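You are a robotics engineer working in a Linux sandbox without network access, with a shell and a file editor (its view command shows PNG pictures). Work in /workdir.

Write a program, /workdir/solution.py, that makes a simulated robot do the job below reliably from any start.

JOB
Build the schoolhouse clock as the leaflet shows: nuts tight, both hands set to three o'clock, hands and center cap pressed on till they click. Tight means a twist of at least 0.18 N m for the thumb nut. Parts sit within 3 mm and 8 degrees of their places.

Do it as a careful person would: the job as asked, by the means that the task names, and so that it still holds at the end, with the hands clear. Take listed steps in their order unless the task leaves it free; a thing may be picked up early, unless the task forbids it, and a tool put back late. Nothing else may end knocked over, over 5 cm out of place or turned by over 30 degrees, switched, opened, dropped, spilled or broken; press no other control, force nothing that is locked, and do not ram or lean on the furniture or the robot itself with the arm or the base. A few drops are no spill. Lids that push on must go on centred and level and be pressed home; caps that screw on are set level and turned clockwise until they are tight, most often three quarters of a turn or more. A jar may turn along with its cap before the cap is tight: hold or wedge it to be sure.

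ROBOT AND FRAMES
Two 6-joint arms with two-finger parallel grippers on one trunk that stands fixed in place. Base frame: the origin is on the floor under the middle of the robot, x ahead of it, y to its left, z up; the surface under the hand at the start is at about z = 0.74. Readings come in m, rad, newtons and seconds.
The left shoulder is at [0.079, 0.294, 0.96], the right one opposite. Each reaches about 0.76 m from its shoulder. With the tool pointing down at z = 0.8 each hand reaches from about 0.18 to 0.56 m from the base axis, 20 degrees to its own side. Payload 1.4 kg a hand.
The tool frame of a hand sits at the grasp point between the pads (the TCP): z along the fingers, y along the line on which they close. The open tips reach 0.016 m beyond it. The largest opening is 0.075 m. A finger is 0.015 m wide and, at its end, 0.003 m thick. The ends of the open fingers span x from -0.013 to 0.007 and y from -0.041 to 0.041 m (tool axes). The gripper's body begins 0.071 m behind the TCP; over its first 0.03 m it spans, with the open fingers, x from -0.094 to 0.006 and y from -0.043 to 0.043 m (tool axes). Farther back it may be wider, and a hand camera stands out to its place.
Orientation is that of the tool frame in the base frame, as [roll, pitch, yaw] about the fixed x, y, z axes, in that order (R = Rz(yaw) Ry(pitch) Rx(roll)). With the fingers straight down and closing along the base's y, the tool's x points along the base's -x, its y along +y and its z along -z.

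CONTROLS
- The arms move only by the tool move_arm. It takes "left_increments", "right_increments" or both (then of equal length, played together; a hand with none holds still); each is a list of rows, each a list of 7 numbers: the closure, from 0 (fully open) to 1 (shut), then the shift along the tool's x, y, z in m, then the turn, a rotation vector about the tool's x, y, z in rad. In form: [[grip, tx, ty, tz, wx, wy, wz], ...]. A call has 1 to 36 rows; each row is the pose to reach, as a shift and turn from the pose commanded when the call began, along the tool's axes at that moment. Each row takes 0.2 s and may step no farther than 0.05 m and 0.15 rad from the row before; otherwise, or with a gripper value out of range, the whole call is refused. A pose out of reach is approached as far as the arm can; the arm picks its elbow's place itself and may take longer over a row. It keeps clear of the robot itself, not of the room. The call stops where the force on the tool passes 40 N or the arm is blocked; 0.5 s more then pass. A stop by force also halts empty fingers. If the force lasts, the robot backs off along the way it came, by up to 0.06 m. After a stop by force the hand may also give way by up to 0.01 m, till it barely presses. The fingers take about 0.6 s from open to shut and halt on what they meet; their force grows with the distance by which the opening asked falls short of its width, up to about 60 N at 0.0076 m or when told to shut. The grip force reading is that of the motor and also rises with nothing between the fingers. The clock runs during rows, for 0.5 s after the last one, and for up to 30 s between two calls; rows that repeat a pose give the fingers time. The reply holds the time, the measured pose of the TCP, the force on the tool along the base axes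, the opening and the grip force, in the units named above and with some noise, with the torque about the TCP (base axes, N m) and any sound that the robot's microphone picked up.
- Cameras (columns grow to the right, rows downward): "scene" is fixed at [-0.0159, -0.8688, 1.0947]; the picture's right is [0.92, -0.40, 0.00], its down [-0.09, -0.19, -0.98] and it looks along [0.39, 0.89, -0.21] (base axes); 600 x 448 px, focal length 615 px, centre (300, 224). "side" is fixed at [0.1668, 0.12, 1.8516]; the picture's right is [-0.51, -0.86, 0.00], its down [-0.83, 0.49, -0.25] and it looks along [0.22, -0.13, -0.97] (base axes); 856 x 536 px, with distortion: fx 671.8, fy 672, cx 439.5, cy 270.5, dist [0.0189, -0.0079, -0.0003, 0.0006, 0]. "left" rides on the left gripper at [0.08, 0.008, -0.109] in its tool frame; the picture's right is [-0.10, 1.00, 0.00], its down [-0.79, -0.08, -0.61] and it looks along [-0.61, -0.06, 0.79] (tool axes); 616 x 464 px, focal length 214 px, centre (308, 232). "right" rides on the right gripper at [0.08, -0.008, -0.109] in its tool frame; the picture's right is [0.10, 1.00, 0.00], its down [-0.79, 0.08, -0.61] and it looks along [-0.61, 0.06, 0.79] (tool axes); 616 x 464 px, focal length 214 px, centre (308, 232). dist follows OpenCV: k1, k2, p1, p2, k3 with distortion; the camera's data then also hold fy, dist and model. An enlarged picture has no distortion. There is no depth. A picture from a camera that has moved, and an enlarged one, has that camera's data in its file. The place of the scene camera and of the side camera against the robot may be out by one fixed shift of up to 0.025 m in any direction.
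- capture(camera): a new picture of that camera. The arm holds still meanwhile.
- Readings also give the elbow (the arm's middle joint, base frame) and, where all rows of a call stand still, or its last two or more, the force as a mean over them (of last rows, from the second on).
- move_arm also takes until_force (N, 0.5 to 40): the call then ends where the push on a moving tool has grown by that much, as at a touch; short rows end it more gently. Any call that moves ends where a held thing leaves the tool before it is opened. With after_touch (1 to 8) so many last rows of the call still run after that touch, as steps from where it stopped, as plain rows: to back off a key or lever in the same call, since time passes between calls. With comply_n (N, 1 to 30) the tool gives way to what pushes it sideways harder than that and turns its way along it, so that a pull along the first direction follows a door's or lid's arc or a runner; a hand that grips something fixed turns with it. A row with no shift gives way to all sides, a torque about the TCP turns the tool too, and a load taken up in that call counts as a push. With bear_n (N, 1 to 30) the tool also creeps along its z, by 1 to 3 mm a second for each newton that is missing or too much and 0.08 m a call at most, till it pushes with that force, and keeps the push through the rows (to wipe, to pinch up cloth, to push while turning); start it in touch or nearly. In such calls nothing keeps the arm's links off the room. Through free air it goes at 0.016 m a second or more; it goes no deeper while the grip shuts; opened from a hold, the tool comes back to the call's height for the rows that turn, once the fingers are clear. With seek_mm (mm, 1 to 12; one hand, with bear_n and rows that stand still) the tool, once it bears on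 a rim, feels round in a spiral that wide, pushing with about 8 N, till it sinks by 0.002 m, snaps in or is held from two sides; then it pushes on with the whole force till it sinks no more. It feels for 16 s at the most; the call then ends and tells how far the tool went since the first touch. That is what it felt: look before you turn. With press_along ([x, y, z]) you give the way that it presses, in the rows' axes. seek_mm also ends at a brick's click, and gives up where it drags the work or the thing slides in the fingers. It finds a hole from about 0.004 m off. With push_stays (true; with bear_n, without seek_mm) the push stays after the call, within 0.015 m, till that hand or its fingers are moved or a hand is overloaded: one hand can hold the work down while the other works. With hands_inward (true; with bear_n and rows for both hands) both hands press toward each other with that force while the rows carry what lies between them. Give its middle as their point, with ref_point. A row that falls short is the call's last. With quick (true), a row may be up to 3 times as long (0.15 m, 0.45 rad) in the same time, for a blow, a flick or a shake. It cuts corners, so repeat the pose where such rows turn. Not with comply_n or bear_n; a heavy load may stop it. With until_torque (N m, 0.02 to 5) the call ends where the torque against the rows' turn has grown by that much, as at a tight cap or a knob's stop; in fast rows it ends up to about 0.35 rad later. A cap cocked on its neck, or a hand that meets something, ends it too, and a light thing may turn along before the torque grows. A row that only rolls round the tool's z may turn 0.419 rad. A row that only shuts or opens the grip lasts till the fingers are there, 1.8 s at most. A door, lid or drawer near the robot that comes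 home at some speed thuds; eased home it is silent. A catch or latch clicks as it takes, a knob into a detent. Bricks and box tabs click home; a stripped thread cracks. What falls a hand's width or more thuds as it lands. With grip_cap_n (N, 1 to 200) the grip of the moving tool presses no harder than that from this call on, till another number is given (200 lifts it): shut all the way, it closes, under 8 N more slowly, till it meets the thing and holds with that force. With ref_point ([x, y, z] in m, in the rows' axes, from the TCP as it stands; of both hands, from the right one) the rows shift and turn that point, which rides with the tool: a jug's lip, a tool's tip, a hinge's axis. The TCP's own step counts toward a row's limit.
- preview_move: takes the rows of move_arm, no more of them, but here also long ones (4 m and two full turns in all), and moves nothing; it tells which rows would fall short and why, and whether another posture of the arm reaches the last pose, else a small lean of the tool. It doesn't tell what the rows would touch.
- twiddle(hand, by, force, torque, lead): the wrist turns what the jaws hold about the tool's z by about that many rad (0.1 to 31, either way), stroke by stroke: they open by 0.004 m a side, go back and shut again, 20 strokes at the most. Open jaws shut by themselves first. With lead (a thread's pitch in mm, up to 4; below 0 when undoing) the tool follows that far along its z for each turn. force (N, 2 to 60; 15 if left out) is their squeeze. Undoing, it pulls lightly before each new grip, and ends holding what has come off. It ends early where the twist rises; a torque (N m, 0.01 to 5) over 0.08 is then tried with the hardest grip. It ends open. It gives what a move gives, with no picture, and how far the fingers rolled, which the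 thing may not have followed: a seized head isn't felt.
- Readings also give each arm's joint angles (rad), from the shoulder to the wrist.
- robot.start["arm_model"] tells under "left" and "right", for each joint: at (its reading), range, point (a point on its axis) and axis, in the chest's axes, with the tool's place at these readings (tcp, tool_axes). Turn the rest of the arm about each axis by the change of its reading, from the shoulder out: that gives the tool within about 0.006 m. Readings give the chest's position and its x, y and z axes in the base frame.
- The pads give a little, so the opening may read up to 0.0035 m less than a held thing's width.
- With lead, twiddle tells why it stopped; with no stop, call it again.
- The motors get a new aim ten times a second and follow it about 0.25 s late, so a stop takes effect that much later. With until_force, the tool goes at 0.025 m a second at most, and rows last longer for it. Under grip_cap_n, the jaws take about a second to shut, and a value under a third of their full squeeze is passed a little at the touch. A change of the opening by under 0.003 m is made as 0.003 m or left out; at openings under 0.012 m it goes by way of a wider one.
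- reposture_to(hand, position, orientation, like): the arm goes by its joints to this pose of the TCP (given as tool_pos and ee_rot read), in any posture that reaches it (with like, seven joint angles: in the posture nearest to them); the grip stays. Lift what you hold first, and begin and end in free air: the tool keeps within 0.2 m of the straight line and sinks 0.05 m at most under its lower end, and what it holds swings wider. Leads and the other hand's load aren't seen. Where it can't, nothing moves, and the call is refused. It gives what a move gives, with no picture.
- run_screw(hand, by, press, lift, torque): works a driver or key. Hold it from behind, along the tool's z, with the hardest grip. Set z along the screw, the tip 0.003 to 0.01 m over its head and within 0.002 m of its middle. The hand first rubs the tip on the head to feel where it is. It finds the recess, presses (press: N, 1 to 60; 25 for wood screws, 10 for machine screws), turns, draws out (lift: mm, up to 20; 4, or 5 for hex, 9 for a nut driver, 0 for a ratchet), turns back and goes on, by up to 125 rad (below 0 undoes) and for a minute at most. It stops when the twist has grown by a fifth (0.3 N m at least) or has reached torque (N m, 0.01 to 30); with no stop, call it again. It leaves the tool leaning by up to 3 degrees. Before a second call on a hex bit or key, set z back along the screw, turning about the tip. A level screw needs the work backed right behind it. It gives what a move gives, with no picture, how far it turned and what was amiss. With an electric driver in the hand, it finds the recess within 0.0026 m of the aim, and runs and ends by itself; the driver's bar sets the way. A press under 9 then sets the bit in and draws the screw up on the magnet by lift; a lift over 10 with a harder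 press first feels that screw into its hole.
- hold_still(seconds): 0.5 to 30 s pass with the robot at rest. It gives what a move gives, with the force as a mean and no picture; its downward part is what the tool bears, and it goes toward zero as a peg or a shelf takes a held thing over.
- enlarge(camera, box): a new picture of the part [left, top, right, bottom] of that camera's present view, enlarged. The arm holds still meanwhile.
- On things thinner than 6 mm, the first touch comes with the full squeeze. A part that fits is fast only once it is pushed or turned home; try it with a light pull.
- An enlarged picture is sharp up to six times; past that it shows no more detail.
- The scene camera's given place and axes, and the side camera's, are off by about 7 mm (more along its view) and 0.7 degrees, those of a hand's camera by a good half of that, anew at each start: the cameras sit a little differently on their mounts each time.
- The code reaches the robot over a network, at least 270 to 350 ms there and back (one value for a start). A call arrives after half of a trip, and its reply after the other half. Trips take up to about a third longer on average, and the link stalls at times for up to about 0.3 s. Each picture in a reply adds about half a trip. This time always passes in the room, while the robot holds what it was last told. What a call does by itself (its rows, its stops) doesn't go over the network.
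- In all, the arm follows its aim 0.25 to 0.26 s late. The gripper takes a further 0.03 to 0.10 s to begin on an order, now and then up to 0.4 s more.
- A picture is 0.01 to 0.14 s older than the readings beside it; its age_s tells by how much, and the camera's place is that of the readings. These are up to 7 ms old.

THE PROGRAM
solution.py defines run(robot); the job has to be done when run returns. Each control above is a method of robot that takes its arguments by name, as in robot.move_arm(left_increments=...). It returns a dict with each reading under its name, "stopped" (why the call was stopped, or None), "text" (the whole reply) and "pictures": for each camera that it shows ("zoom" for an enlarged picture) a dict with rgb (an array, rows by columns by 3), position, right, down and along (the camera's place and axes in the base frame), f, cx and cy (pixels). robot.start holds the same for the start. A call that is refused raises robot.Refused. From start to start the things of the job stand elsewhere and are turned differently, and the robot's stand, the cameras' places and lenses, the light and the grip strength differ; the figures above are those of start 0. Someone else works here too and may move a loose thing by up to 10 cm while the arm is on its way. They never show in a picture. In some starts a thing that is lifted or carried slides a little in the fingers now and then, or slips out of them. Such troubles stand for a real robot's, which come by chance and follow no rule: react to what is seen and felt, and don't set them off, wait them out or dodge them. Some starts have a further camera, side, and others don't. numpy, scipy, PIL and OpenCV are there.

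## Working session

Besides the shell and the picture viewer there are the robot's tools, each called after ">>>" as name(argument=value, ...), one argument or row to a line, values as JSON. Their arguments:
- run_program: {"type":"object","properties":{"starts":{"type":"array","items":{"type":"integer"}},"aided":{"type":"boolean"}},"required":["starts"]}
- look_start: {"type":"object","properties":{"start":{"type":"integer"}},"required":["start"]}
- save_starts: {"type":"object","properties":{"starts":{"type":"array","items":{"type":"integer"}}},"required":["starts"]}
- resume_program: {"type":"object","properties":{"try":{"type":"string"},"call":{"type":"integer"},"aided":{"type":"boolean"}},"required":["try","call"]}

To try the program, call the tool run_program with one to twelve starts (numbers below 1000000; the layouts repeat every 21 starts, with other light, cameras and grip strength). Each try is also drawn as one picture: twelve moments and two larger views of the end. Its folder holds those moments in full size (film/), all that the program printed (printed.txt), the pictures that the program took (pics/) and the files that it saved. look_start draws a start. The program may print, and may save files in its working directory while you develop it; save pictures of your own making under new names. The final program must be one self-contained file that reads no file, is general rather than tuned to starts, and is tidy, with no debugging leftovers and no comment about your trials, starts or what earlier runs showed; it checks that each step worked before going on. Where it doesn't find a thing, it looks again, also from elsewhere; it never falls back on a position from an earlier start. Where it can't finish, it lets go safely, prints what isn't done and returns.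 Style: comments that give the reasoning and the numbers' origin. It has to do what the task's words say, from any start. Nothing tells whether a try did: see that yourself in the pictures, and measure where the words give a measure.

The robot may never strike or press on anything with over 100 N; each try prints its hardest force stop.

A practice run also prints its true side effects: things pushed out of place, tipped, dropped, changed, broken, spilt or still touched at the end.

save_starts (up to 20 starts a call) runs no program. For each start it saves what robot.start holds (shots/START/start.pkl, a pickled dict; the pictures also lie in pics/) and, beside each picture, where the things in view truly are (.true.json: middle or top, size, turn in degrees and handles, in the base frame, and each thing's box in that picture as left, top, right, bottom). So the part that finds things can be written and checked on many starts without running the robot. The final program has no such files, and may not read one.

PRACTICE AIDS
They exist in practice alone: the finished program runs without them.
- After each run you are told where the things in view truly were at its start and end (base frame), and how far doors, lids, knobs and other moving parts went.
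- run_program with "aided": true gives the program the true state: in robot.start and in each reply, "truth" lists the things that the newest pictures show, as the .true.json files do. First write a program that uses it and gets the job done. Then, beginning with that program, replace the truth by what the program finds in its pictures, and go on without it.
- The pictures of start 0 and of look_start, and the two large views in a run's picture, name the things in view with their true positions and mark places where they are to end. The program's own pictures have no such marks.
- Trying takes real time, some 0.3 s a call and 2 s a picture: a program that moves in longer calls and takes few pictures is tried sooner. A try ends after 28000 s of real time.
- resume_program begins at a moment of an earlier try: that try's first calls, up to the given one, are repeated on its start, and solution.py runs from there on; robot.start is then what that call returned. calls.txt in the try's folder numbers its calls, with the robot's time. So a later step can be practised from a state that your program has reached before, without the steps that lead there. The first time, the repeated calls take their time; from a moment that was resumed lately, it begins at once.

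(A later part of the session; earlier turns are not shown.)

```bash
cd /workdir; cat src/g_bench.py
```

```text
# ------------------------------------------------------------------- bench

KIT = ("back", "dial", "minute gear", "double gear", "hour gear", "nut", "nut", "nut",
       "hour hand", "minute hand", "cap")
# Arguments of outlook().  The first is where a hand rests; the first four
# show the whole table, the others are for a second look.
OUTLOOKS = ((0, 0.16, 0, 0.26), (0.6, 0.26, 0.3, 0.24), (0.55, 0.42, 0.6, 0.22),
            (0, 0.24, 0.3, 0.26), (0.3, 0.36, 0.45, 0.2), (0.8, 0.34, 0.3, 0.17),
            (0.3, 0.22, 0, 0.17), (0.5, 0.5, 0.7, 0.18))
# Roll, tilt and distance of the views of the back that calibrate an arm.
POSTURES = ((0, 0.35, 0.28), (1.3, 0.25, 0.17), (-1.3, 0.25, 0.17), (0, 0, 0.12), (0.5, 0.7, 0.2))
# How far (m, rad) a pose may be from its guess: before calibration, and after.
UNSURE = (0.02, 0.02, 0.02, 0.06, 0.06, 0.15)
LYING = (0.01, 0.01, 0.002, 0.004, 0.004, 0.3)


def extent(name):
    return norm(corners(SHAPES[name], np.eye(4))[:, :2], axis=1).max()


def on_table(T):
    return pose(about(2, yaw_of(T)), (T[0, 3], T[1, 3], TABLE))


class Part:
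    def __init__(self, name):
        self.name, self.shape = name, SHAPES[name]
        self.pose = None       # where it lies loose; None if not known, held or fitted
        self.seat = None       # once it is on the back, its pose there
        self.done = False      # it is also pressed home or screwed tight


class Bench:
    """The arms, and all that is known of what lies on the table."""

    def __init__(self, robot):
        self.arms = [Arm(robot, "left"), Arm(robot, "right")]
        self.parts = [Part(name) for name in KIT]
        self.back, self.dial = self.parts[:2]
        self.room = None

    def other(self, arm):
        return self.arms[1 - self.arms.index(arm)]

    def placed(self):
        """Each part that is not in a hand or missing, with its pose."""
        return ([(part, part.pose) for part in self.parts if part.pose is not None]
                + [(part, self.back.pose @ part.seat) for part in self.parts
                   if part.seat is not None and self.back.pose is not None])

    # Getting about

    def obstacles(self, without=(), axis=None, resting=False):
        """All but the parts without and the pieces that stand on the vertical axis.

        resting supposes the other hand at rest, wherever it is now.
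        """
        pieces = [piece for part, T in self.placed() if part not in without
                  for piece, _ in moved(part.shape, T)
                  if axis is None or norm(piece.mean(0)[:2] - axis[:2]) > 0.005]
        columns = [arm.base - (0, 0, down) for arm in self.arms for down in (0, 0.06, 0.12)]
        robot = {}
        for arm in self.arms:
            other = self.other(arm)
            T = outlook(other, *OUTLOOKS[0]) if resting else other.tool
            centres, radii = hand_balls(other.opening)
            robot[arm] = (np.vstack([apply(T, centres), columns]), np.r_[radii, [0.06] * 6])
        return Obstacles(self.room, pieces, robot)

    def go(self, arm, T, opening=None):
        """Travel to T by the lowest way that keeps clear of everything."""
        if self.room is None:
            return arm.travel([T], opening)
        obstacles, start, best = self.obstacles(), arm.tool, (-np.inf, None)
        widest = max(arm.width, opening or 0)
        load = np.zeros((1, 3)) if arm.load is None else corners(arm.load.shape, arm.held)[::3]

        def raised(T, height):
            lowest = apply(T, np.vstack([load, [(0, 0, TIP_Z)]]))[:, 2].min()
            T = shift(z=max(TABLE + height - lowest, 0)) @ T
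            while inverse(arm.base, T)[1] < 0.015:
                T = shift(*about(2, arm.azimuth(T[:3, 3])) @ (-0.005, 0, 0)) @ T
            return T

        for height in (None, 0.04, 0.06, 0.085, 0.11, 0.15, 0.2):
            stops = [T] if height is None else [raised(start, height), raised(T, height), T]
            poses = np.array([start] + [P for A, B in zip([start] + stops, stops)
                                        for P in way(arm.base, A, B)])
            points = carried(poses, load)
            room = np.minimum.reduce([obstacles.clearance(arm, poses, widest),
                                      obstacles.distance(arm, points).min(1),
                                      points[..., 2].min(1) - TABLE])
            # In full flight the arm sags and cuts corners by up to 15 mm.
            needed = np.minimum.reduce([
                room[end] - 0.002 + 0.4 * norm(poses[:, :3, 3] - poses[end, :3, 3], axis=1)
                for end in (0, -1)]).clip(max=0.02)
            best = max(best, ((room - needed).min(), stops), key=lambda option: option[0])
            if best[0] >= 0:
                break
        log("go", arm.side, height, best[0] * 1e3, mm(T))  #dev
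        if best[0] < -0.012:
            raise Trouble("there is no clear way")
        arm.travel(best[1], opening)

    def rest(self, arm):
        T = outlook(arm, *OUTLOOKS[0])
        if norm(arm.tool[:3, 3] - T[:3, 3]) > 0.04:
            self.go(arm, T)

    # Finding things

    def survey(self):
        """Calibrate both arms, find the parts and map the table."""
        for arm in self.arms:
            self.rest(arm)
        calibration, views = Calibration(self.arms), []
        for arm in self.arms:
            self.calibrate(arm, calibration)
            for where in OUTLOOKS[3::-1]:
                self.go(arm, outlook(arm, *where))
                views.append((arm, arm.reading, self.spot(arm, self.parts, 0.75)))
        for arm, reading, view in views:
            view.T = arm.actual(reading) @ arm.mount
        self.search()
        self.room = Room([view for _, _, view in views],
                         [(part.shape, T) for part, T in self.placed()], self.back.pose[:3, 3])
        self.views = views  #dev

    def calibrate(self, arm, calibration):
        """Look at the fingers, and at the back in five postures."""
        mounted, count = False, 0
        for where in OUTLOOKS[1:]:
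            self.go(arm, outlook(arm, *where))
            whole = arm.look()
            guesses = [place_in(whole, "back", T, 0.05, UNSURE) for T in blobs(whole, "back")]
            guess, share = max(guesses + [(None, 0)], key=lambda guess: guess[1])
            log("back?", share, len(guesses))  #dev
            if share > 0.6:
                break
        else:
            raise Trouble("the clock's back is nowhere to be seen")
        for roll, tilt, distance in POSTURES * 2:
            self.go(arm, lookout(arm, apply(guess, (0, 0.015, 0)), roll, tilt, distance))
            mounted = mounted or find_mount(arm)
            view = arm.look(corners(self.back.shape, guess), 1.5)
            T, share = place_in(view, "back", guess, 0.05, UNSURE, (0, -0.1, 0.1))
            snap("back", view, (self.back.shape, T))  #dev
            log("posture", share, mm(T))  #dev
            if share > 0.6:
                guess = self.back.pose = on_table(calibration.add(arm, T))
                count += 1
            if count >= len(POSTURES) and mounted:
                log("flaws", arm.flaws * 1e3, calibration.misfit(np.r_[self.arms[0].flaws, self.arms[1].flaws])[20:].std())  #dev
                return
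        raise Trouble(f"the {arm.side} hand's camera could not be calibrated")

    def missing(self, parts):
        return [part for part in parts if part.pose is None and part.seat is None
                and all(arm.load is not part for arm in self.arms)]

    def look(self, arm, points=None, margin=1.25):
        """A picture in which the arm's load and the other hand are masked."""
        view, other = arm.look(points, margin), self.other(arm)
        if arm.load:
            view.hide(arm.load.shape, arm.tool @ arm.held)
        if apply(inv(view.T), corners(finger_shape(0), other.tool))[:, 2].min() > 0.02:
            view.hide(finger_shape(other.width), other.tool)
        return view

    def spot(self, arm, parts, needed, whole=None):
        """From where the arm is, look for those of the parts that are missing."""
        whole = whole or self.look(arm)
        bare = bare_pixels(whole, whole.on_plane(whole.centre, TABLE))
        for name in dict.fromkeys(part.name for part in self.missing(parts)):
            missing = [part for part in self.missing(parts) if part.name == name]
            shape, steps = self.clock_shape() if name == "back" else SHAPES[name], LOOKS[name][1]
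            for T in blobs(whole, "dial" if name == "back" and self.dial.seat is not None else name):
                if not missing or any(norm(T[:2, 3] - at[:2, 3]) < 0.6 * extent(part.name)
                                      for part, at in self.placed()):
                    continue
                # The leaflet shows the same parts, but without table round them.
                uv = whole.pixels(apply(T, circle(2 * extent(name) / MM + 16, 0)))
                u, v = uv[whole.inside(uv)].astype(int).T
                if bare is not None and bare[v, u].sum() < 0.25 * len(uv):
                    continue
                T, score = match(whole, shape, T, 0.015 + 0.3 * extent(name),
                                 np.arange(steps) * 2 * np.pi / steps)
                if score > 0.1:
                    view = self.look(arm, corners(shape, T), 1.6)
                    T, share = place_in(view, name, T, 0.01, LYING, shape=shape)
                    log("spot", name, score, share, mm(T))  #dev
                    snap("spot" + name, view, (shape, T))  #dev
                    if share > needed - 0.1 * (name in LARGE):
                        missing.pop(0).pose = on_table(T)
        return whole

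    def search(self):
        """Look from many places, less strictly the second time, till no part is missing."""
        for needed in (0.75, 0.66):
            for arm in self.arms:
                for where in OUTLOOKS[1:]:
                    if not self.missing(self.parts):
                        return
                    self.rest(self.other(arm))
                    self.go(arm, outlook(arm, *where))
                    self.spot(arm, self.parts, needed)
        if self.missing(self.parts):
            raise Trouble("not found: " + ", ".join(p.name for p in self.missing(self.parts)))

    def watch(self, arm):
        """Make sure that no loose part in view has been moved."""
        whole, gone = self.look(arm), {}
        for part, T in self.placed():
            uv = whole.pixels(corners(part.shape, T))
            if part.seat is not None or part is self.back or not whole.inside(uv, 10).all():
                continue
            u, v = uv.astype(int).T
            if (whole.hidden[v, u].mean() < 0.2 and np.ptp(uv, axis=0).min() > 10
                    and match(whole, part.shape, T, 0.012)[1] < 0.1):
                gone[part], part.pose = T, None
        self.spot(arm, list(gone), 0.75, whole)
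        shifted = [part.name for part, T in gone.items()
                   if part.pose is not None and norm(part.pose[:2, 3] - T[:2, 3]) > 0.015]
        for part in self.missing(gone):
            log("unseen", part.name)  #dev
            part.pose = gone[part]         # it may merely stand behind another
        if shifted:
            raise Trouble("moved meanwhile: " + ", ".join(shifted))

    # Measuring closely

    def clock_shape(self):
        """The back, or the dial once that is on it, with the other fitted parts masking it."""
        shape = self.back.shape
        if self.dial.seat is not None:
            shape = moved(self.dial.shape, self.dial.seat) + coloured(
                [piece for piece, _ in STUDS], "unseen")
        return shape + [(corners(part.shape, part.seat), "unseen") for part in self.parts[2:]
                        if part.seat is not None]

    def see_clock(self, arm, search=0.015):
        """Measure the clock's pose; it is known to within search (m)."""
        shape, T = self.clock_shape(), self.back.pose
        view = self.look(arm, corners(shape, T), 1.2)
        if search > 5 * MM:
            T, _ = match(view, shape, T, search, (0, -0.07, 0.07))
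        T, share = fit(view, shape, T, (0.005, 0.005, 0.003, 0.01, 0.01, 0.1),
                       (30, 20, 12, 8, 4, 3, 2))
        snap("clock", view, (shape, T))  #dev
        log("clock", share, mm(T))  #dev
        if share < 0.4:
            raise Trouble("the clock is not where it was")
        self.back.pose = T

    def measure(self, arm, part, T, search, sigma, margin=1.7):
        """A part's pose from an enlarged picture, and the share of it that fits."""
        shape = self.clock_shape() if part is self.back else part.shape
        view = arm.look(corners(shape, T), margin)
        turns = (0, -0.15, 0.15) if LOOKS[part.name][1] > 1 else (0,)
        T, share = place_in(view, part.name, T, search, sigma, turns, shape)
        snap(part.name, view, (shape, T))  #dev
        return T, share

    def locate(self, arm, part, search):
        """Measure the pose of a loose part under the hand."""
        T, share = self.measure(arm, part, part.pose, search, LYING,
                                1.3 + 2 * search / extent(part.name))
        log("locate", part.name, share, mm(T), "moved", (T - part.pose)[:3, 3] * 1e3)  #dev
        if share < 0.55:
            raise Trouble(f"the {part.name} is not where it was")
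        part.pose = flat(T)

    def see_load(self, arm):
        """Measure how the part sits in the fingers, where it may have slid or tipped."""
        part, guess = arm.load, arm.tool @ arm.held
        if abs(arm.width - GRIPS[part.name][0] * MM) > 0.005:
            raise Trouble(f"the {part.name} is not in the fingers")
        T, share = self.measure(arm, part, guess, 0.006, (0.003,) * 3 + (0.002, 0.002, 0.2))
        if share < 0.85:
            tipped, better = self.measure(arm, part, T, 0.004, (0.003,) * 3 + (0.1, 0.1, 0.2))
            log("  tipped?", share, better, mm(inv(guess) @ tipped))  #dev
            if better > share + 0.08:
                T, share = tipped, better
        log("load", part.name, share, arm.width * 1e3, "change", mm(inv(guess) @ T), "in tool", (inv(arm.tool) @ T)[:3, 3] * 1e3)  #dev
        if share < 0.45:
            raise Trouble(f"the {part.name} does not sit right in the fingers")
        arm.held = inv(arm.tool) @ T
```

```bash
cd /workdir; cat src/h_plan.py
```

```text
# ---------------------------------------------------------------- planning
# Efforts are arrays over arm, yaw of the grasp on the part, and tilt.  0 is
# comfortable, 1 is at the edge of what works, and infinity is impossible.

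YAWS = np.arange(24) * np.pi / 12
TILTS = np.array([0, 0.2, 0.4, 0.55, 0.7, 0.8])    # beyond, the camera meets the table
TURNED = (np.arange(24)[:, None] + np.arange(24)) % 24
STAGING = 1.2          # the effort of setting a part down on the way
# The width (mm) of what the fingers grip, and their tips' height on the part:
# the back's long pin, the gears' tubes and pinion, the dial's ring, the hubs.
GRIPS = {"back": (6, 28), "minute gear": (12, 20), "double gear": (14, 7.5),
         "hour gear": (21, 9), "dial": (50, 6), "nut": (25, 3), "hour hand": (27, 2.5),
         "minute hand": (20, 2.5), "cap": (17, 2.5)}
# Each part's place on the back (mm), its turn there (None if it is round), and
# the heights at which it hovers, meets what it goes on, and ends.
SEATS = {
    "minute gear": ((0, 0), None, 75, LONG_PIN_TOP, PLATE_TOP),
    "double gear": (SHORT_PIN, None, 68, SHORT_PIN_TOP, PLATE_TOP),
    "hour gear": ((0, 0), None, 75, 46.1, 14.7),
    "dial": ((0, 0), 0, 75, STUD_TOP, POST_TOP),
    "nut": (None, None, 50, STUD_TOP, POST_TOP + DIAL_TOP),
    "hour hand": ((0, 0), 0, 78, 45, 36.6),
    "minute hand": ((0, 0), np.pi / 2, 78, 54.1, 46),
    "cap": ((0, 0), None, 78, LONG_PIN_TOP, 55),
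}
PRESSED = ("hour hand", "minute hand", "cap")
ROUND = [name for name, seat in SEATS.items() if seat[1] is None]
CLOCK_RADIUS = 0.115
HOLD_PUSH = 18         # N; with 16 N the clock stood 0.33 N m before it slid
TIGHT = 0.33           # N m as read; the task's 0.18, the wrist's friction and noise
STROKE = 1.8           # a nut is turned from this roll to its opposite
NUT_OPENING = 0.042


def grasp(name, yaw, tilt):
    """The tool's pose in the part's frame.

    A leaning finger reaches lowest with its front corner, so the more it
    leans, the nearer that corner is brought to the part's axis.
    """
    R, tilt = tool_axes(yaw, tilt), np.asarray(tilt, float)[..., None]
    ahead = 0.0055 * np.minimum(tilt / 0.7, 1)
    height = GRIPS[name][1] * MM + (0.0065 - ahead) * np.sin(tilt)
    return pose(R, height * (0, 0, 1) - ahead * R[..., 0] - TIP_Z * R[..., 2])


def opening_for(name):
    return GRIPS[name][0] * MM + 0.018


def headroom(name):
    """How far the fingers must rise from their grasp to pass over the part."""
    return corners(SHAPES[name], np.eye(4))[:, 2].max() - GRIPS[name][1] * MM + 0.014


def strain(margin):
    """Effort from a margin that is 0 at the limit and 1 where it is ample."""
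    return np.where(margin < 0, np.inf, np.maximum(1 - margin, 0) ** 2)


def effort(arm, T, opening, obstacles, rise):
    """Of working at tool pose(s) T, and of coming down to there from rise above."""
    q, stretch = inverse(arm.base, np.stack([T, shift(z=rise) @ T]))
    q = q - arm.flaws[:6]
    joint_room = np.minimum(q - LOWEST, HIGHEST - q).min((0, -1))
    total = strain((stretch.min(0) - 0.012) / 0.025) + strain((joint_room - 0.08) / 0.2)
    able = np.isfinite(total)
    total[able] += strain((obstacles.clearance(arm, T[able], opening) - 0.002) / 0.012)
    return total


def chain(first, second):
    """Efforts by arm, yaw, turn and tilt of one grasp used at two places."""
    return first[:, :, None] + second[:, TURNED]


def least(efforts):
    return np.unravel_index(np.argmin(efforts), efforts.shape)


def hold_points():
    """Spots on the dial's face, off its ring, that do not tip it off the posts."""
    grid = (np.indices((15, 15)).reshape(2, -1).T - 7) * 10.0 + (0, 8)
    posts = np.array(POSTS, np.float32)
    inside = np.array([cv2.pointPolygonTest(posts, tuple(p), True) > -1 for p in grid])
    grid = grid[inside & (norm(grid, axis=1) > 36) & (cdist(grid, posts).min(1) > 23)]
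    return np.c_[grid, np.full(len(grid), POST_TOP + DIAL_TOP)] * MM


def stroke_poses(arm, tips, rolls):
    """The tool upright over a nut, with the fingertips at the point tips."""
    return pose(tool_axes(arm.azimuth(tips) + np.asarray(rolls) + arm.flaws[5]), tips + (0, 0, TIP_Z))


class Planner(Bench):
    """Chooses where the clock is built, and by which arm and grasp a part gets there."""

    def __init__(self, robot):
        super().__init__(robot)
        self.station = None
        self.shunned = []      # (arm, tool pose) of grasps that have failed

    def efforts(self, name, T, obstacles, rise):
        """Of all grasps of a part at pose T."""
        tools = T @ grasp(name, YAWS[:, None], TILTS + np.zeros((24, 1)))
        total = np.array([effort(arm, tools, opening_for(name), obstacles, rise)
                          + 0.05 * np.minimum(arm.joints(tools)[..., 5] ** 2, 4)
                          for arm in self.arms])
        for arm, failed in self.shunned:
            total[self.arms.index(arm)] += 1.5 * (
                (norm(tools[..., :3, 3] - failed[:3, 3], axis=-1) < 0.02)
                & (norm(tools[..., :3, :3] - failed[:3, :3], axis=(-1, -2)) < 0.45))
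        return total + 0.3 * TILTS

    def graspable(self, name):
        """A clock hand is gripped across its stem."""
        return np.where(name.endswith("hand") & (np.abs(np.cos(YAWS)) < 0.8), np.inf, 0)[:, None]

    def pick_efforts(self, part):
        # Of the part itself only the back's studs can be in the way.
        obstacles = self.obstacles([] if part is self.back else [part],
                                   part.pose[:3, 3] if part is self.back else None, True)
        return self.graspable(part.name) + self.efforts(part.name, part.pose, obstacles,
                                                        headroom(part.name) + 0.01)

    def seat_efforts(self, name, clock, place=(0, 0), obstacles=None):
        """Of fitting a part on the clock; what is pressed or screwed needs an upright tool."""
        own, turn, hover, _, final = SEATS[name]
        T = on_table(clock) @ shift(*np.r_[own or place, final + 6] * MM) @ spin(turn or 0)
        obstacles = obstacles or self.obstacles(axis=T[:3, 3], resting=True)
        total = self.efforts(name, T, obstacles, (hover - final - 6) * MM) + 2 * TILTS ** 2
        if name in PRESSED + ("nut",):
            total[..., 1:] = np.inf
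        return total

    def free_spots(self, name, without, towards):
        """Places off the station with room for a part, the handiest first."""
        taken = ~self.room.bare | (heights_of(
            [piece for part, T in self.placed() if part is not without
             for piece, _ in moved(part.shape, T)]) > 0)
        if name != "back":
            taken |= norm(GRID - self.station, axis=2) < CLOCK_RADIUS
        spots = GRID[::6, ::6].reshape(-1, 2)
        room = distance_to(taken)[::6, ::6].ravel() - extent(name)
        reach = cdist(spots, [arm.base[:2] for arm in self.arms])
        score = (np.minimum(room, 0.03) - 0.5 * np.maximum(reach.min(1) - 0.44, 0)
                 - 0.05 * norm(spots - towards[:2], axis=1))
        able = (room > 0.006) & (reach.min(1) < 0.62)
        return spots[able][np.argsort(-score[able])]

    def plan_staging(self, part, picks, seats):
        """The best place at which to set a part down on its way to the clock.

        Gives the effort of the whole way, and the first move: arm, yaw, tilt, pose.
        """
        name, best, tried = part.name, (np.inf, None), []
        obstacles = self.obstacles([part], resting=True)
        if name in ROUND:
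            seats = np.broadcast_to(seats.min(1, keepdims=True), seats.shape)
        for spot in self.free_spots(name, part, self.station):
            if len(tried) < 50 and all(norm(spot - other) > 0.03 for other in tried):
                tried.append(spot)
                T = pose(part.pose[:3, :3], np.r_[spot, TABLE])
                there = self.efforts(name, T, obstacles, headroom(name) + 0.01)
                onward = chain(seats + self.graspable(name), there).min((0, 1, 3))
                # If no arm can take it on from there, it shall at least come nearer.
                onward = np.minimum(onward, 8 + 10 * norm(spot - self.station))
                total = chain(picks, there) + onward[:, None] + STAGING
                a, yaw, turn, tilt = at = least(total)
                if total[at] < best[0]:
                    best = (total[at], (self.arms[a], YAWS[yaw], TILTS[tilt], T @ spin(YAWS[turn])))
        return best

    def plan_station(self):
        """Where one arm reaches the clock upright, the other leaning, and little is in the way."""
        spots = GRID[::3, ::3].reshape(-1, 2)
        near, far = np.sort(cdist(spots, [arm.base[:2] for arm in self.arms]), 1).T
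        fixed = self.room.heights > 0
        if self.dial.pose is not None:
            fixed = fixed | (heights_of([corners(self.dial.shape, self.dial.pose)]) > 0)
        depth, across = (spots @ self.room.axes).T
        total = (3 * strain((0.462 - near) / 0.05) + strain((near - 0.3) / 0.05)
                 + 2 * strain((0.62 - far) / 0.14)
                 + strain((depth - self.room.edge - 0.085) / 0.025)
                 + strain((self.room.ends[1] - across - 0.16) / 0.05)
                 + strain((across - self.room.ends[0] - 0.16) / 0.05)
                 + strain((distance_to(fixed)[cell(spots)] - CLOCK_RADIUS - 0.003) / 0.02))
        for part in self.parts[2:]:
            total += 0.25 * self.in_the_way(part, spots)
        log("station", spots[np.argmin(total)], total.min(), near[np.argmin(total)], far[np.argmin(total)])  #dev
        if not np.isfinite(total.min()):
            raise Trouble("there is no place within reach to build the clock")
        return spots[np.argmin(total)]

    def in_the_way(self, part, station):
        if part.pose is None:
            return False
        outline = corners(part.shape, part.pose)[::4, :2]
        return cdist(np.atleast_2d(station), outline).min(1) < CLOCK_RADIUS + 0.005

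    def plan_hold(self, arm, clock, nut, obstacles):
        """Effort and pose of the hand that holds the dial down, beside the one on the nut."""
        points = apply(clock, hold_points())
        swing, tilt, roll = np.meshgrid((-0.7, -0.35, 0, 0.35, 0.7), (0.5, 0.7, 0.85),
                                        (-1.5, -0.8, 0, 0.8, 1.5))
        R = (tool_axes(arm.azimuth(clock[:3, 3]) + swing, tilt) @ about(2, roll)).reshape(-1, 3, 3)
        corner = np.c_[np.clip(-5 * R[:, 2, :2], -1, 1) * (0.006, 0.003), np.full(len(R), TIP_Z)]
        T = pose(R, points[:, None] - np.einsum("nij,nj->ni", R, corner)).reshape(-1, 4, 4)
        T = T[norm(T[:, :2, 3] - nut[:2], axis=1) > 0.09]
        # The turning hand fills a body of revolution.
        centres, radii = hand_balls(NUT_OPENING)
        ring = np.c_[norm(centres[:, :2], axis=1), TIP_Z - centres[:, 2]]
        own, own_radii = hand_balls(0)
        balls = carried(T, own) - nut
        balls = np.stack([norm(balls[..., :2], axis=-1), balls[..., 2]], -1).reshape(-1, 2)
        gap = ((cdist(balls, ring) - radii).min(1).reshape(len(T), -1) - own_radii).min(1)
        total = 2 * strain(gap / 0.04)
        able = np.isfinite(total)
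        total[able] += effort(arm, shift(z=0.008) @ T[able], 0, obstacles, 0.03)
        for failed_arm, failed in self.shunned:
            total += 1.5 * (failed_arm is arm) * (norm(T - failed, axis=(1, 2)) < 0.4)
        self.gap = gap[np.argmin(total)]  #dev
        return total.min(), T[np.argmin(total)]

    def plan_nut(self, posts, turns):
        """Gives effort, the clock's pose, the post, the turning arm and the holder's pose."""
        best, present = (np.inf,), self.back.pose
        for turn in turns:
            clock = on_table(present)
            if turn:
                clock = pose(about(2, yaw_of(present) + turn), np.r_[self.station, TABLE])
            self.back.pose = clock
            obstacles, self.back.pose = self.obstacles(resting=True), present
            for post in posts:
                tips = apply(clock, np.r_[post, POST_TOP + DIAL_TOP + 3] * MM)
                for arm in self.arms:
                    poses = stroke_poses(arm, tips + (0, 0, 0.016), np.linspace(-1.6, 1.6, 7))
                    total = (effort(arm, poses, NUT_OPENING, obstacles, 0.005).max()
                             + (STAGING + 0.1 * abs(turn) if turn else 0))
                    if total < best[0]:
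                        more, hold = self.plan_hold(self.other(arm), clock, tips, obstacles)
                        if total + more < best[0]:
                            best = (total + more, clock, post, arm, hold)
                            self.best_gap = self.gap  #dev
        return best
```

```bash
cd /workdir; cat src/i_moves.py src/j_job.py
```

```text
# -------------------------------------------------------------- manoeuvres

class Fitting:
    """Brings what a hand holds down onto its pin or stud.  Heights are in mm.

    Every move leaves the joints somewhere in their slack, about 0.6 mm from
    where they should be, but the readings tell where.  So the part is tapped
    on lightly, again and again, wherever the hole is most likely to be.
    """

    GRID = (np.indices((61, 61)).transpose(1, 2, 0) - 30) * 0.1

    def __init__(self, bench, arm, part, place, turn):
        self.bench, self.arm, self.part = bench, arm, part
        self.place, self.turn = np.array(place, float), turn
        self.hover, self.entry, self.final = SEATS[part.name][2:]
        self.wanted = np.zeros(2)          # where to land, from place
        self.lead = np.zeros(3)            # x, y and turn added to the aim
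        square = (self.GRID ** 2).sum(2)
        self.odds = np.exp(-square / (2 * 0.6 ** 2)) + 0.05 * np.exp(-square / (2 * 1.5 ** 2))
        self.taps = 0

    def goal(self, height, turn=0.0):
        spot = np.r_[self.place + self.wanted + self.lead[:2], height] * MM
        return self.arm.tool_for(self.bench.back.pose @ shift(*spot)
                                 @ spin(self.turn + self.lead[2] + turn))

    def where(self):
        """The part's offset from its place, its height, and its turn from the right one."""
        T = inv(self.bench.back.pose) @ self.arm.tool @ self.arm.held
        turn = 0 if SEATS[self.part.name][1] is None else wrap(yaw_of(T) - self.turn)
        return T[:2, 3] / MM - self.place, T[2, 3] / MM, turn

    @property
    def height(self):
        return self.where()[1]

    def move(self, heights, push=0.0, turns=0.0):
        self.arm.follow([self.goal(*row) for row in np.broadcast(heights, turns)], push=push)
        log("   at", *self.where(), "push", np.max(push), self.arm.reply[self.arm.side + "_ft_force"], said(self.arm.reply))  #dev

    def correct(self):
        """Half of a miss is chance; the other half is made up for."""
        offset, _, turn = self.where()
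        self.lead -= 0.5 * np.r_[offset - self.wanted, turn]

    def review(self, search=0.0):
        if self.part.name != "dial":       # which hides the back
            self.bench.see_clock(self.arm, search)
        if self.arm.load:
            self.bench.see_load(self.arm)

    def descend(self, height):
        """Go down in stages; False if something is in the way."""
        while self.height > height + 2.5:
            low = max(self.height - 12, height)
            self.move(np.linspace(self.height, low, 4)[1:])
            if self.height > low + 4.5:
                return False
            self.correct()
            if low == height:
                break
        return True

    def tap(self):
        """Lift a little and land with about 3 N."""
        level = self.entry if self.descend(self.entry + 5) else self.height
        if self.taps % 4 == 0:
            self.review()
        self.taps += 1
        self.move(level + np.array([5, 5, 3, 1.5, 0, -1.5, -3]), (0, 0, 0, 0, 0, 1, 2))
        return self.where()[0]

    def rule_out(self, offset, catch):
        """The hole is hardly within catch (mm) of this offset; aim where it now may be."""
        self.odds *= 1 - 0.85 * (norm(self.GRID - offset, axis=2) < catch)
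        self.wanted = self.GRID[least(-ndimage.gaussian_filter(self.odds, 5))]

    def find_hole(self):
        # Press fits have next to no lead-in; bores that turn have a millimetre.
        catch = 0.4 if self.part.name in PRESSED else 0.8
        for _ in range(45):
            offset = self.tap()
            if self.height < self.entry - 2:
                log("CAUGHT", self.part.name, self.taps, offset, "in tool", (inv(self.arm.tool) @ self.bench.back.pose)[:2, :2] @ offset)  #dev
                self.wanted = offset
                return
            self.correct()
            self.rule_out(offset, catch)
        raise Trouble(f"the {self.part.name} does not find its place")

    def land(self, within):
        """Tap till the landing is this close (mm) to where it should be."""
        for k in range(12):
            offset = self.tap()
            if norm(offset - self.wanted) < within * (1 + 0.1 * k):
                break
            self.correct()
        return offset

    def slide_home(self):
        """Lower a gear or the dial, and wiggle it where teeth meet end on or it jams."""
        self.descend(self.final + 4)
        pitch = 0.2 if LOOKS[self.part.name][2] else 0.02
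        for turn in (0, 0.5, 1, 1.5, 0.5, -0.5, -1, -1.5, 0, 1, 2, 0, -2, 0):
            self.move([max(self.height - 4, self.final - 1)] * 2, 2, turn * pitch)
            if self.height < self.final + 1.8:
                return
        raise Trouble(f"the {self.part.name} does not go down")

    def press(self, pushes):
        """Push harder and harder till the click; stop if the fingers slide down instead."""
        snaps, level = self.arm.snaps, max(self.height, self.final)
        for push in pushes:
            self.move([level], push)
            # The arm gives 0.14 mm to the newton more than its motors tell.
            if self.arm.snaps > snaps or self.height + 0.14 * push < self.final - 1.5:
                break
        return self.arm.snaps > snaps


class Builder(Planner):

    axle = np.zeros(2)

    # Handling loose parts

    def close_in(self, arm, T):
        """Go the last bit to T, to within a finger's tolerance."""
        for _ in range(3):
            arm.glide(T, 0.006)
            miss = (arm.tool - T)[:3, 3]
            log("   close in", miss * 1e3)  #dev
            if miss[2] > 0.005:
                raise Trouble("the fingers came down on something")
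            if norm(miss) < 0.0018:
                break
            arm.aim = arm.reading

    def grip(self, arm, part, T, H):
        """Take hold of the part, whose pose is T, with the grasp H."""
        self.close_in(arm, T @ H)
        arm.grasp, arm.held = H, inv(arm.tool) @ T
        arm.held[1, 3] = 0                 # the fingers centre it
        arm.set_fingers(0)
        log("grip", part.name, arm.width * 1e3)  #dev
        if abs(arm.width - GRIPS[part.name][0] * MM) > 0.005:
            raise Trouble(f"the fingers missed the {part.name}")

    def pick(self, arm, part, yaw, tilt):
        log("PICK", part.name, arm.side, yaw, tilt)  #dev
        H, planned, room = grasp(part.name, yaw, tilt), yaw_of(part.pose), headroom(part.name)

        def phase():
            """A round part is taken as planned, whichever way its teeth stand."""
            return spin(part.name in ROUND and planned - yaw_of(part.pose))

        self.shunned.append((arm, part.pose @ H))
        self.rest(self.other(arm))
        self.go(arm, shift(z=room + 0.01) @ part.pose @ H, opening_for(part.name))
        self.watch(arm)
        self.locate(arm, part, 0.012)
        arm.settle(shift(z=room) @ part.pose @ phase() @ H)
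        self.locate(arm, part, 0.004)
        self.grip(arm, part, part.pose, phase() @ H)
        arm.grasp, arm.load, part.pose = H, part, None
        arm.rise(0.022)
        self.see_load(arm)

    def let_go(self, arm, rise, wider=0.012):
        arm.ease()
        arm.set_fingers(arm.width + wider)
        arm.load = None
        arm.rise(rise)

    def put(self, arm, T):
        log("PUT", arm.load.name, mm(T))  #dev
        part = arm.load
        self.go(arm, arm.tool_for(shift(z=0.025) @ T))
        self.watch(arm)
        arm.settle(arm.tool_for(shift(z=0.025) @ T))
        self.see_load(arm)
        arm.follow([arm.tool_for(shift(z=z * MM) @ T) for z in (18, 12, 7, 4, 2, 0, -2, -3)])
        part.pose = on_table(arm.tool @ arm.held)
        self.let_go(arm, headroom(part.name) + 0.003)
        self.locate(arm, part, 0.008)

    def carry(self, part, arm, yaw, tilt, T):
        self.pick(arm, part, yaw, tilt)
        self.put(arm, T)

    def prepare(self, part, seats):
        """Set the part down elsewhere, if need be, till one grasp takes it to its seat.

        Gives that grasp's arm, yaw and tilt, and the turn it will have on the seat.
        """
        for left in (3, 2, 1, 0):
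            picks = self.pick_efforts(part)
            direct = chain(picks, seats)[:, :, :None if part.name in ROUND else 1]
            staged, move = np.inf, None
            if left and direct.min() > STAGING + 0.6:
                staged, move = self.plan_staging(part, picks, seats)
            log("PLAN", part.name, "pick", picks.min(), "seat", seats.min(), "direct", direct.min(), "staged", staged)  #dev
            if staged < direct.min():
                self.carry(part, *move)
            elif np.isfinite(direct.min()):
                a, yaw, turn, tilt = least(direct)
                return self.arms[a], YAWS[yaw], TILTS[tilt], YAWS[turn]
            else:
                break
        raise Trouble(f"the {part.name} cannot be reached")

    # Placing the clock

    def set_up(self):
        """Clear the station and put the back there, turned as suits the dial."""
        self.station = self.plan_station()
        clock = pose(self.back.pose[:3, :3], np.r_[self.station, TABLE])
        bare = self.obstacles(self.parts, resting=True)
        for part in self.parts[2:]:
            if self.in_the_way(part, self.station):
                seats = self.seat_efforts(part.name, clock, obstacles=bare)
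                _, move = self.plan_staging(part, self.pick_efforts(part), seats)
                if move is None:
                    raise Trouble(f"the {part.name} cannot be moved out of the way")
                self.carry(part, *move)
        there = self.efforts("back", clock, self.obstacles([self.back], resting=True),
                             headroom("back") + 0.01)
        onward = chain(self.pick_efforts(self.dial), self.seat_efforts("dial", clock, obstacles=bare))
        total = (chain(self.pick_efforts(self.back), there)
                 + (np.minimum(onward.min((0, 1, 3)), 10) + 0.05 * np.abs(wrap(YAWS)))[:, None])
        log("BACK", total.min())  #dev
        if not np.isfinite(total.min()):
            raise Trouble("the back cannot be reached")
        a, yaw, turn, tilt = least(total)
        self.carry(self.back, self.arms[a], YAWS[yaw], TILTS[tilt], clock @ spin(YAWS[turn]))

    def slide_clock(self, clock):
        """Turn and shift the clock on the table, by the dial's ring."""
        log("SLIDE", mm(clock))  #dev
        seat = self.dial.seat
        obstacles = self.obstacles([p for p in self.parts if p is self.back or p.seat is not None],
                                   resting=True)
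        total = sum(self.efforts("dial", on_table(T) @ seat, obstacles, 0.045) + TILTS
                    for T in (self.back.pose, clock))
        if not np.isfinite(total.min()):
            raise Trouble("the clock cannot be reached")
        a, yaw, tilt = least(total)
        arm, H = self.arms[a], grasp("dial", YAWS[yaw], TILTS[tilt])
        self.come_over(arm, seat @ H, 0.045, opening_for("dial"))
        self.grip(arm, self.dial, self.back.pose @ seat, H)
        start, tool = self.back.pose, arm.tool
        # Of the two ways round, take the one that the wrist can go.
        a, b = arm.joints(tool), arm.joints(clock @ seat @ H)
        rough = (b - a)[[0, 5]].sum()
        angle = rough + wrap(yaw_of(clock) - yaw_of(start) - rough)
        way_there = np.r_[(clock - start)[:2, 3], 0]
        steps = 3 + int(max(abs(angle) / 0.1, norm(way_there) / 0.008))
        poses = [pose(about(2, t * angle) @ start[:3, :3], start[:3, 3] + t * way_there)
                 for t in np.linspace(0, 1, steps)]
        arm.follow([T @ inv(start) @ tool for T in poses])
        self.back.pose = on_table(arm.tool @ inv(tool) @ start)
        self.let_go(arm, 0.045)
        self.see_clock(arm)

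    def come_over(self, arm, T, rise, opening):
        """Bring the empty hand to rest above the tool pose T of the clock's frame."""
        self.rest(self.other(arm))
        self.go(arm, shift(z=rise) @ self.back.pose @ T, opening)
        self.see_clock(arm)
        arm.settle(shift(z=rise) @ self.back.pose @ T)
        self.see_clock(arm, 0)

    # Fitting

    def approach(self, fitting):
        arm = fitting.arm
        self.go(arm, fitting.goal(fitting.hover))
        fitting.review(0.015)
        arm.settle(fitting.goal(fitting.hover))

    def see_axle(self, arm):
        """Where (mm) the gears' tubes stand against the dial, which has play on its studs."""
        view = arm.look(corners(AXLE, self.back.pose), 1.6)
        T, _ = match(view, AXLE, self.back.pose, 0.004)
        T, share = fit(view, AXLE, T, (0.002, 0.002) + (1e-4,) * 4, (12, 8, 4, 3))
        snap("axle", view, (AXLE, T))  #dev
        offset = (inv(self.back.pose) @ T)[:2, 3] / MM
        log("AXLE", share, offset)  #dev
        return offset if share > 0.5 and norm(offset) < 2 else np.zeros(2)

    def fit_part(self, part):
        """Put a gear, the dial, a hand or the cap on."""
        place, turn, hover, _, final = SEATS[part.name]
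        arm, yaw, tilt, more = self.prepare(part, self.seat_efforts(part.name, self.back.pose))
        turn = (turn or 0) + more
        if part.name in ("dial", "hour hand"):
            # These hide what they go on, so the hand looks first, from where it will be.
            T = shift(z=final * MM) @ grasp(part.name, yaw, tilt)
            self.come_over(arm, T, 0.042, opening_for(part.name))
        if part.name == "hour hand":
            self.axle = self.see_axle(arm)
        if part.name in PRESSED:
            place = self.axle
        self.pick(arm, part, yaw, tilt)
        fitting = Fitting(self, arm, part, place, turn)
        if part.name == "double gear":     # its wheel only just clears the minute gear's tube
            fitting.wanted = np.array([4.0, 0])
        self.approach(fitting)
        fitting.descend(fitting.entry + 6)
        fitting.wanted = np.zeros(2)
        fitting.find_hole()
        if part.name in PRESSED:
            fitting.descend(final + 3)
            part.done = fitting.press(np.arange(4, 23, 1.5))
        else:
            fitting.slide_home()
        part.seat = shift(*np.r_[place, final] * MM) @ spin(
            yaw_of(inv(self.back.pose) @ arm.tool @ arm.held) if part.name in ROUND else turn)
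        self.let_go(arm, (hover - final) * MM, 0.008)
        self.see_clock(arm)
        T = self.see_fitted(arm, part)
        part.done = part.done or part.name not in PRESSED

    def see_fitted(self, arm, part):
        """A fitted part's pose against its seat."""
        seat = self.back.pose @ part.seat
        if part is self.dial:
            return np.eye(4)
        T, share = self.measure(arm, part, seat, 0.004, (0.001, 0.001, 0.004, 0.002, 0.002, 0.2))
        log("FITTED", part.name, share, mm(inv(seat) @ T))  #dev
        return inv(seat) @ T

    def hold_down(self, arm, T):
        """Press on the dial; without that the clock would turn along with a nut."""
        self.shunned.append((arm, T))
        self.go(arm, shift(z=0.025) @ T, 0)
        arm.settle(shift(z=0.025) @ T)
        arm.follow([shift(z=z * MM) @ T for z in (18, 12, 7, 3, 0, 0, 0, 0)],
                   push=(0, 0, 0, 0, 2, 7, 13, HOLD_PUSH))
        log("HOLD", mm(inv(T) @ arm.tool), arm.reply[arm.side + "_ft_force"])  #dev

    def fit_nut(self):
        """Start the handiest nut on the handiest free stud, and screw it down."""
        nuts = [part for part in self.parts if part.name == "nut"]
        posts = [post for post in POSTS if all(
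            nut.seat is None or norm(nut.seat[:2, 3] / MM - post) > 10 for nut in nuts)]
        plan = self.plan_nut(posts, [0])
        log("NUT", plan[0], getattr(self, "best_gap", 0) * 1e3)  #dev
        if plan[0] > STAGING + 0.6:
            turned = self.plan_nut(posts, wrap(YAWS[1:]))
            log("NUT turned", turned[0], self.best_gap * 1e3)  #dev
            if turned[0] < plan[0]:
                self.slide_clock(turned[1])
                plan = self.plan_nut(posts, [0])
        if not np.isfinite(plan[0]):
            raise Trouble("no stud can be reached")
        _, clock, post, arm, hold = plan
        hold = inv(clock) @ hold
        seats = np.full((2, 24, len(TILTS)), np.inf)
        seats[self.arms.index(arm), :, 0] = 0
        nut = min((nut for nut in nuts if nut.seat is None),
                  key=lambda nut: chain(self.pick_efforts(nut), seats).min())
        _, yaw, _, _ = self.prepare(nut, seats)
        self.pick(arm, nut, yaw, 0)
        stud = apply(self.back.pose, np.r_[post, STUD_TOP] * MM)
        turn = arm.azimuth(stud) + arm.flaws[5] + STROKE - yaw - yaw_of(self.back.pose)
        fitting = Fitting(self, arm, nut, post, turn)
        self.approach(fitting)
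        self.hold_down(self.other(arm), on_table(self.back.pose) @ hold)
        self.start_nut(fitting)
        self.screw_down(arm, nut)
        self.let_go(arm, 0.03)
        self.other(arm).rise(0.03)
        self.rest(self.other(arm))

    def start_nut(self, fitting):
        """Turn the nut on the stud's end till a light pull no longer lifts it."""
        arm, turns = fitting.arm, np.linspace(0, -2 * STROKE, 28)
        for _ in range(6):
            offset = fitting.land(0.6)
            fitting.move(fitting.entry - 2, 1.5, turns)
            low = fitting.height
            fitting.move(low + np.array([1, 4, 7]), 0, turns[-1])
            log("STARTED?", offset, low, fitting.height)  #dev
            if fitting.height < low + 3.5:
                fitting.part.seat = shift(*np.r_[fitting.place, low] * MM)
                fitting.move([low], 0, turns[-1])
                arm.load = None
                return
            fitting.move(fitting.entry + 7, 0, turns[::-1])
            fitting.rule_out(offset, 0.8)
        raise Trouble("the nut does not take the thread")

    def screw_down(self, arm, nut):
        """Turn the nut, stroke by stroke, till it is tight."""
        final, twists = SEATS["nut"][4], [0, 0]
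        for stroke in range(20):
            arm.ease()
            arm.set_fingers(NUT_OPENING)
            T = self.back.pose @ nut.seat
            roll = arm.joints(arm.reading)[5]
            arm.follow(stroke_poses(arm, T[:3, 3] + (0, 0, 0.006),
                                    np.linspace(roll, STROKE, 13)), quick=True)
            if stroke % 4 == 0:
                self.see_clock(arm, 0)
            T, share = self.measure(arm, nut, self.back.pose @ nut.seat, 0.004,
                                    (0.002, 0.002, 0.002, 0.002, 0.002, 0.01))
            seen = (inv(self.back.pose) @ T)[:3, 3]
            log("STROKE", stroke, share, (seen - nut.seat[:3, 3]) * 1e3, seen[2] * 1e3)  #dev
            if share < 0.5 or norm(seen - nut.seat[:3, 3]) > 0.004:
                raise Trouble("the nut is not seen on its stud")
            nut.seat[2, 3] = max(seen[2], final * MM)
            T = pose(p=(T[0, 3], T[1, 3], (self.back.pose @ nut.seat)[2, 3]))
            self.grip(arm, nut, T, inv(T) @ stroke_poses(arm, T[:3, 3] + (0, 0, 0.003), STROKE))
            H = inv(T) @ arm.tool
            poses = [T @ spin(turn) @ H for turn in np.linspace(0, -2 * STROKE, 28)[1:]]
            # With a pitch of 1 mm a stroke gains 0.6 mm; the last ones go in small steps.
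            size = 27 if seen[2] > (final + 1.5) * MM else 3
            for k in range(0, 27, size):
                arm.follow(poses[k:k + size])
                twists.append(arm.reply[arm.side + "_wrist_torque"][2])
                log("   twist", twists[-1], "lag", (arm.joints(arm.reading) - arm.joints(arm.aim))[5] * 1e3, arm.reply[arm.side + "_ft_force"], said(arm.reply))  #dev
                if size == 3 and np.mean(twists[-2:]) > TIGHT:
                    nut.seat[2, 3], nut.done = final * MM, True
                    return
            nut.seat[2, 3] -= 0.5 * MM
        raise Trouble("the nut does not get tight")


# --------------------------------------------------------------------- job

ORDER = ("minute gear", "double gear", "hour gear", "dial", "nut", "nut", "nut",
         "hour hand", "minute hand", "cap")


class Job(Builder):

    def step(self, name):
        if name == "nut":
            self.fit_nut()
        else:
            self.fit_part(next(part for part in self.parts if part.name == name))

    def build(self, first=0):
        if self.room is None:
            self.survey()
            checkpoint(self, -1)  #dev
        if self.station is None:
            self.set_up()
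        for k, name in enumerate(ORDER):
            if k >= first:
                checkpoint(self, k)  #dev
                self.shunned = []
                self.step(name)
        for arm in self.arms:
            self.rest(arm)


def run(robot):
    robot = Counted(robot)  #dev
    job = Job(robot)
    try:
        job.build()
    except Trouble as trouble:
        print("Not done:", trouble)
```

```bash
cd /workdir; cat dev/tools.py dev/build.py dev/lib.py dev/dry.py dev/show.py
```

```text
import pickle, time, os
np.set_printoptions(precision=2,suppress=True,linewidth=190)
_LOG=open('log.txt','a') if os.path.basename(os.getcwd())!='workdir' else None
NOW=[0.0]
def log(*a):
    s='%6.1f '%NOW[0]+' '.join(('%.3g'%x if isinstance(x,(float,np.floating)) else str(x)) for x in a)
    if _LOG: _LOG.write(s+'\n'); _LOG.flush()
    else: print(s)
_PLAY=open('play.txt','a') if _LOG else None
def record(kind,arm,options,n):
    r=arm.reply; NOW[0]=r['time_s']
    _PLAY.write('%6.1f %s %s n=%d %s | %s\n'%(r['time_s'],kind,arm.side,n,options,r['text'].replace('\n',' ; '))); _PLAY.flush()
def said(r):
    skip=('time_s','left_','right_','chest')
    return ' ; '.join(l for l in r['text'].split('\n') if l.strip() and not l.startswith(skip))
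def mm(T): return np.r_[T[:3,3]*1e3,np.degrees(rotvec(T[:3,:3]))]
_N=[0]
def draw(view,*things):
    im=np.clip(view.rgb,0,255).astype(np.uint8).copy()
    for shape,T in things:
        P,n,m=outline(view,shape,T)
        for u,v in view.pixels(apply(T,P)).round().astype(int): im[v:v+2,u:u+2]=(255,0,255)
    return np.ascontiguousarray(im[...,::-1])
def snap(tag,view,*things):
    _N[0]+=1
    jpg=cv2.imencode('.jpg',np.clip(view.rgb,0,255).astype(np.uint8)[...,::-1],[cv2.IMWRITE_JPEG_QUALITY,96,cv2.IMWRITE_JPEG_SAMPLING_FACTOR,cv2.IMWRITE_JPEG_SAMPLING_FACTOR_444])[1]
    named=[(next((k for k,v in SHAPES.items() if v is shape),shape),T) for shape,T in things]
    pickle.dump((jpg,view.f,view.centre,view.T,cv2.imencode('.png',view.hidden)[1],named),open('s%04d_%03d_%s.pk'%(NOW[0],_N[0],tag.replace(' ','')),'wb'))
def unsnap(path):
    jpg,f,c,T,h,named=pickle.load(open(path,'rb'))
    v=View(cv2.imdecode(jpg,1)[...,::-1].astype(np.float32),f,c,T); v.hidden=cv2.imdecode(h,0)
    return v,[(SHAPES[s] if isinstance(s,str) else s,T) for s,T in named]
def sheet(ims,cols=3,w=460,out='/workdir/tmp/m.png'):
    T=[]
    for label,im in ims:
        im=cv2.resize(im,(w,w*464//616),interpolation=cv2.INTER_AREA); cv2.putText(im,label,(3,14),0,.45,(0,255,255),1); T.append(im)
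    T+=[T[0]*0]*(-len(T)%cols)
    cv2.imwrite(out,np.vstack([np.hstack(T[i:i+cols]) for i in range(0,len(T),cols)]))
NAMES={'back':'clock back','minute gear':'minute gear','double gear':'double gear','hour gear':'hour gear','dial':'clock dial','nut':'thumb nut','hour hand':'short hour hand','minute hand':'long minute hand','cap':'center cap'}
OFFS={'back':(0,20.5),'dial':(0,19.5),'hour hand':(12.5,0),'minute hand':(0,23.5)}
def truths(r,name):
    out=[]
    for t in r['truth']:
        if t['name']==NAMES[name]:
            T=pose(about(2,np.radians(t.get('yaw',0))),[*t['centre'][:2],t['foot_top_z'][0]])@shift(*(-MM*np.array(OFFS.get(name,(0,0)))))
            out.append(T@spin(np.pi/2) if name=='minute hand' else T)
    return out
class Counted:
    def __init__(s,robot): s._r=robot; s.start=robot.start; s.calls=0
    def __getattr__(s,k):
        f=getattr(s._r,k)
        def g(*a,**kw):
            s.calls+=1; return f(*a,**kw)
        return g
def checkpoint(job,k):
    ix=lambda p: None if p is None else job.parts.index(p)
    views=[(v.rgb.astype(np.uint8),v.f,v.centre,v.T,v.hidden) for a,r,v in getattr(job,'views',[])] if k==-1 else []
    pickle.dump(dict(arms=[{n:(ix(v) if n=='load' else v) for n,v in a.__dict__.items() if n not in('robot','reply')} for a in job.arms],
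      parts=[{n:v for n,v in p.__dict__.items() if n!='shape'} for p in job.parts],room=job.room.__dict__,station=job.station,axle=job.axle,views=views,
      pictures={c:{n:(v if n!='rgb' else np.asarray(v,np.uint8)) for n,v in job.arms[0].robot.start['pictures'][c].items()} for c in('left','right')}),open('cp%d.pkl'%k,'wb'))
    log('=====',k,'calls',getattr(job.arms[0].robot,'calls',0),'cpu',time.process_time())
def restore(robot,path):
    S=pickle.load(open(path,'rb')); robot=Counted(robot); robot.start=dict(robot.start,pictures=S['pictures']); job=Job(robot)
    for a,d in zip(job.arms,S['arms']):
        a.__dict__.update(d); a.load=None if d['load'] is None else job.parts[d['load']]
    for p,d in zip(job.parts,S['parts']): p.__dict__.update(d)
    job.room=Room.__new__(Room); job.room.__dict__.update(S['room']); job.station=S['station']; job.axle=S['axle']
    return job
import sys, glob, re
final='--final' in sys.argv
extra=[a for a in sys.argv[1:] if not a.startswith('--')]
text=''
for f in sorted(glob.glob('/workdir/src/*.py')):
    text+=open(f).read()
if final:
    text=''.join(l for l in text.splitlines(True) if not l.rstrip().endswith('#dev'))
else:
    text+='\n\n'+open('/workdir/dev/tools.py').read()
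for f in extra: text+='\n\n'+open(f).read()
out='/workdir/tmp/lib.py' if '--lib' in sys.argv else '/workdir/solution.py'
open(out,'w').write(text)
compile(text,out,'exec')
import sys,json,glob
exec(open('/workdir/tmp/lib.py').read().replace("_LOG=open('log.txt','a') if os.path.basename(os.getcwd())!='workdir' else None","_LOG=None"))
def alltruth(s):
    th={}
    for f in glob.glob(f'/workdir/shots/{s%21}/pics/*.true.json'):
        for x in json.load(open(f))['things']: th[(x['name'],tuple(x['centre']))]=x
    return {'truth':list(th.values())}
# planner dry run: python3 dev/dry.py [-v] files...
exec(open('/workdir/dev/lib.py').read())
VERB='-v' in sys.argv
_log=log; out=[]
def log(*a):
    if VERB: _log(*a)
    if a[0]=='station': out.append('st(%.2f,%.2f) c%.1f n%.2f f%.2f'%(*a[1],a[2],a[3],a[4]))
    if a[0]=='go' and a[3]<-1: out.append('!go%.0f'%a[3])
def checkpoint(*a): pass
class R: start=pickle.load(open('/workdir/shots/0/start.pkl','rb'))
SH={'minute gear':'mg','double gear':'dg','hour gear':'hg','dial':'D','nut':'n','hour hand':'hh','minute hand':'mh','cap':'c','back':'B'}
def put_at(arm,T): arm.reading=arm.aim=arm.nominal(T)
def travel(arm,stops,opening=None):
    put_at(arm,stops[-1])
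    if opening is not None: arm.width=arm.opening=opening
Arm.travel=travel
class Dry(Job):
    def pick(s,arm,part,yaw,tilt):
        H=grasp(part.name,yaw,tilt); s.rest(s.other(arm)); s.go(arm,shift(z=headroom(part.name)+.01)@part.pose@H,opening_for(part.name))
        put_at(arm,shift(z=.022)@part.pose@H); arm.load,arm.grasp,arm.held,part.pose=part,H,inv(H),None; arm.width=GRIPS[part.name][0]*MM
        out.append('%s:%s%d'%(SH[part.name],arm.side[0].upper(),round(tilt*10)))
    def put(s,arm,T):
        s.go(arm,arm.tool_for(shift(z=.025)@T)); p=arm.load; put_at(arm,arm.tool_for(shift(z=headroom(p.name))@T)); p.pose=T; arm.load=None; out[-1]+='>'
    def fit_part(s,part):
        place,turn,hover,_,final=SEATS[part.name]
        arm,yaw,tilt,more=s.prepare(part,s.seat_efforts(part.name,s.back.pose)); s.pick(arm,part,yaw,tilt)
        F=Fitting(s,arm,part,place,(turn or 0)+more); s.go(arm,F.goal(hover)); part.seat=shift(*np.r_[place,final]*MM)@spin(F.turn); arm.load=None
    def slide_clock(s,clock): out.append('TURN%d'%np.degrees(wrap(yaw_of(clock)-yaw_of(s.back.pose)))); s.back.pose=clock
    def approach(s,F): s.go(F.arm,F.goal(F.hover))
    def hold_down(s,arm,T): s.go(arm,shift(z=.025)@T,0); out.append('gap%.0f'%(s.best_gap*1e3))
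    def start_nut(s,F): F.part.seat=shift(*np.r_[F.place,28]*MM); F.arm.load=None
    def screw_down(s,*a): pass
    def let_go(s,*a): pass
Arm.rise=lambda *a: None
for f in [a for a in sys.argv[1:] if a[0]!='-']:
    S=pickle.load(open(f,'rb')); job=Dry(R); out.clear(); t=time.time()
    for a,d in zip(job.arms,S['arms']): a.flaws=d['flaws']; put_at(a,outlook(a,*OUTLOOKS[0]))
    for p,d in zip(job.parts,S['parts']): p.pose=d[1] if isinstance(d,tuple) else d['pose']
    job.room=Room.__new__(Room); job.room.__dict__.update(S['room'])
    try: job.build()
    except Trouble as e: out.append('TROUBLE '+str(e))
    print(f.split('/')[1],' '.join(out),'%.0fs'%(time.time()-t),flush=True)
# show.py run cols width patterns...
import sys,glob
exec(open('/workdir/tmp/lib.py').read().replace("_LOG=open('log.txt','a') if os.path.basename(os.getcwd())!='workdir' else None","_LOG=None"))
d=glob.glob('/workdir/runs/'+sys.argv[1]+'*')[0]
fs=[f for p in sys.argv[4:] for f in sorted(glob.glob(d+'/s*'+p+'*.pk'))]
ims=[]
for f in fs:
    v,th=unsnap(f); ims.append((os.path.basename(f)[1:-3],draw(v,*th)))
sheet(ims,int(sys.argv[2]),int(sys.argv[3]))
```

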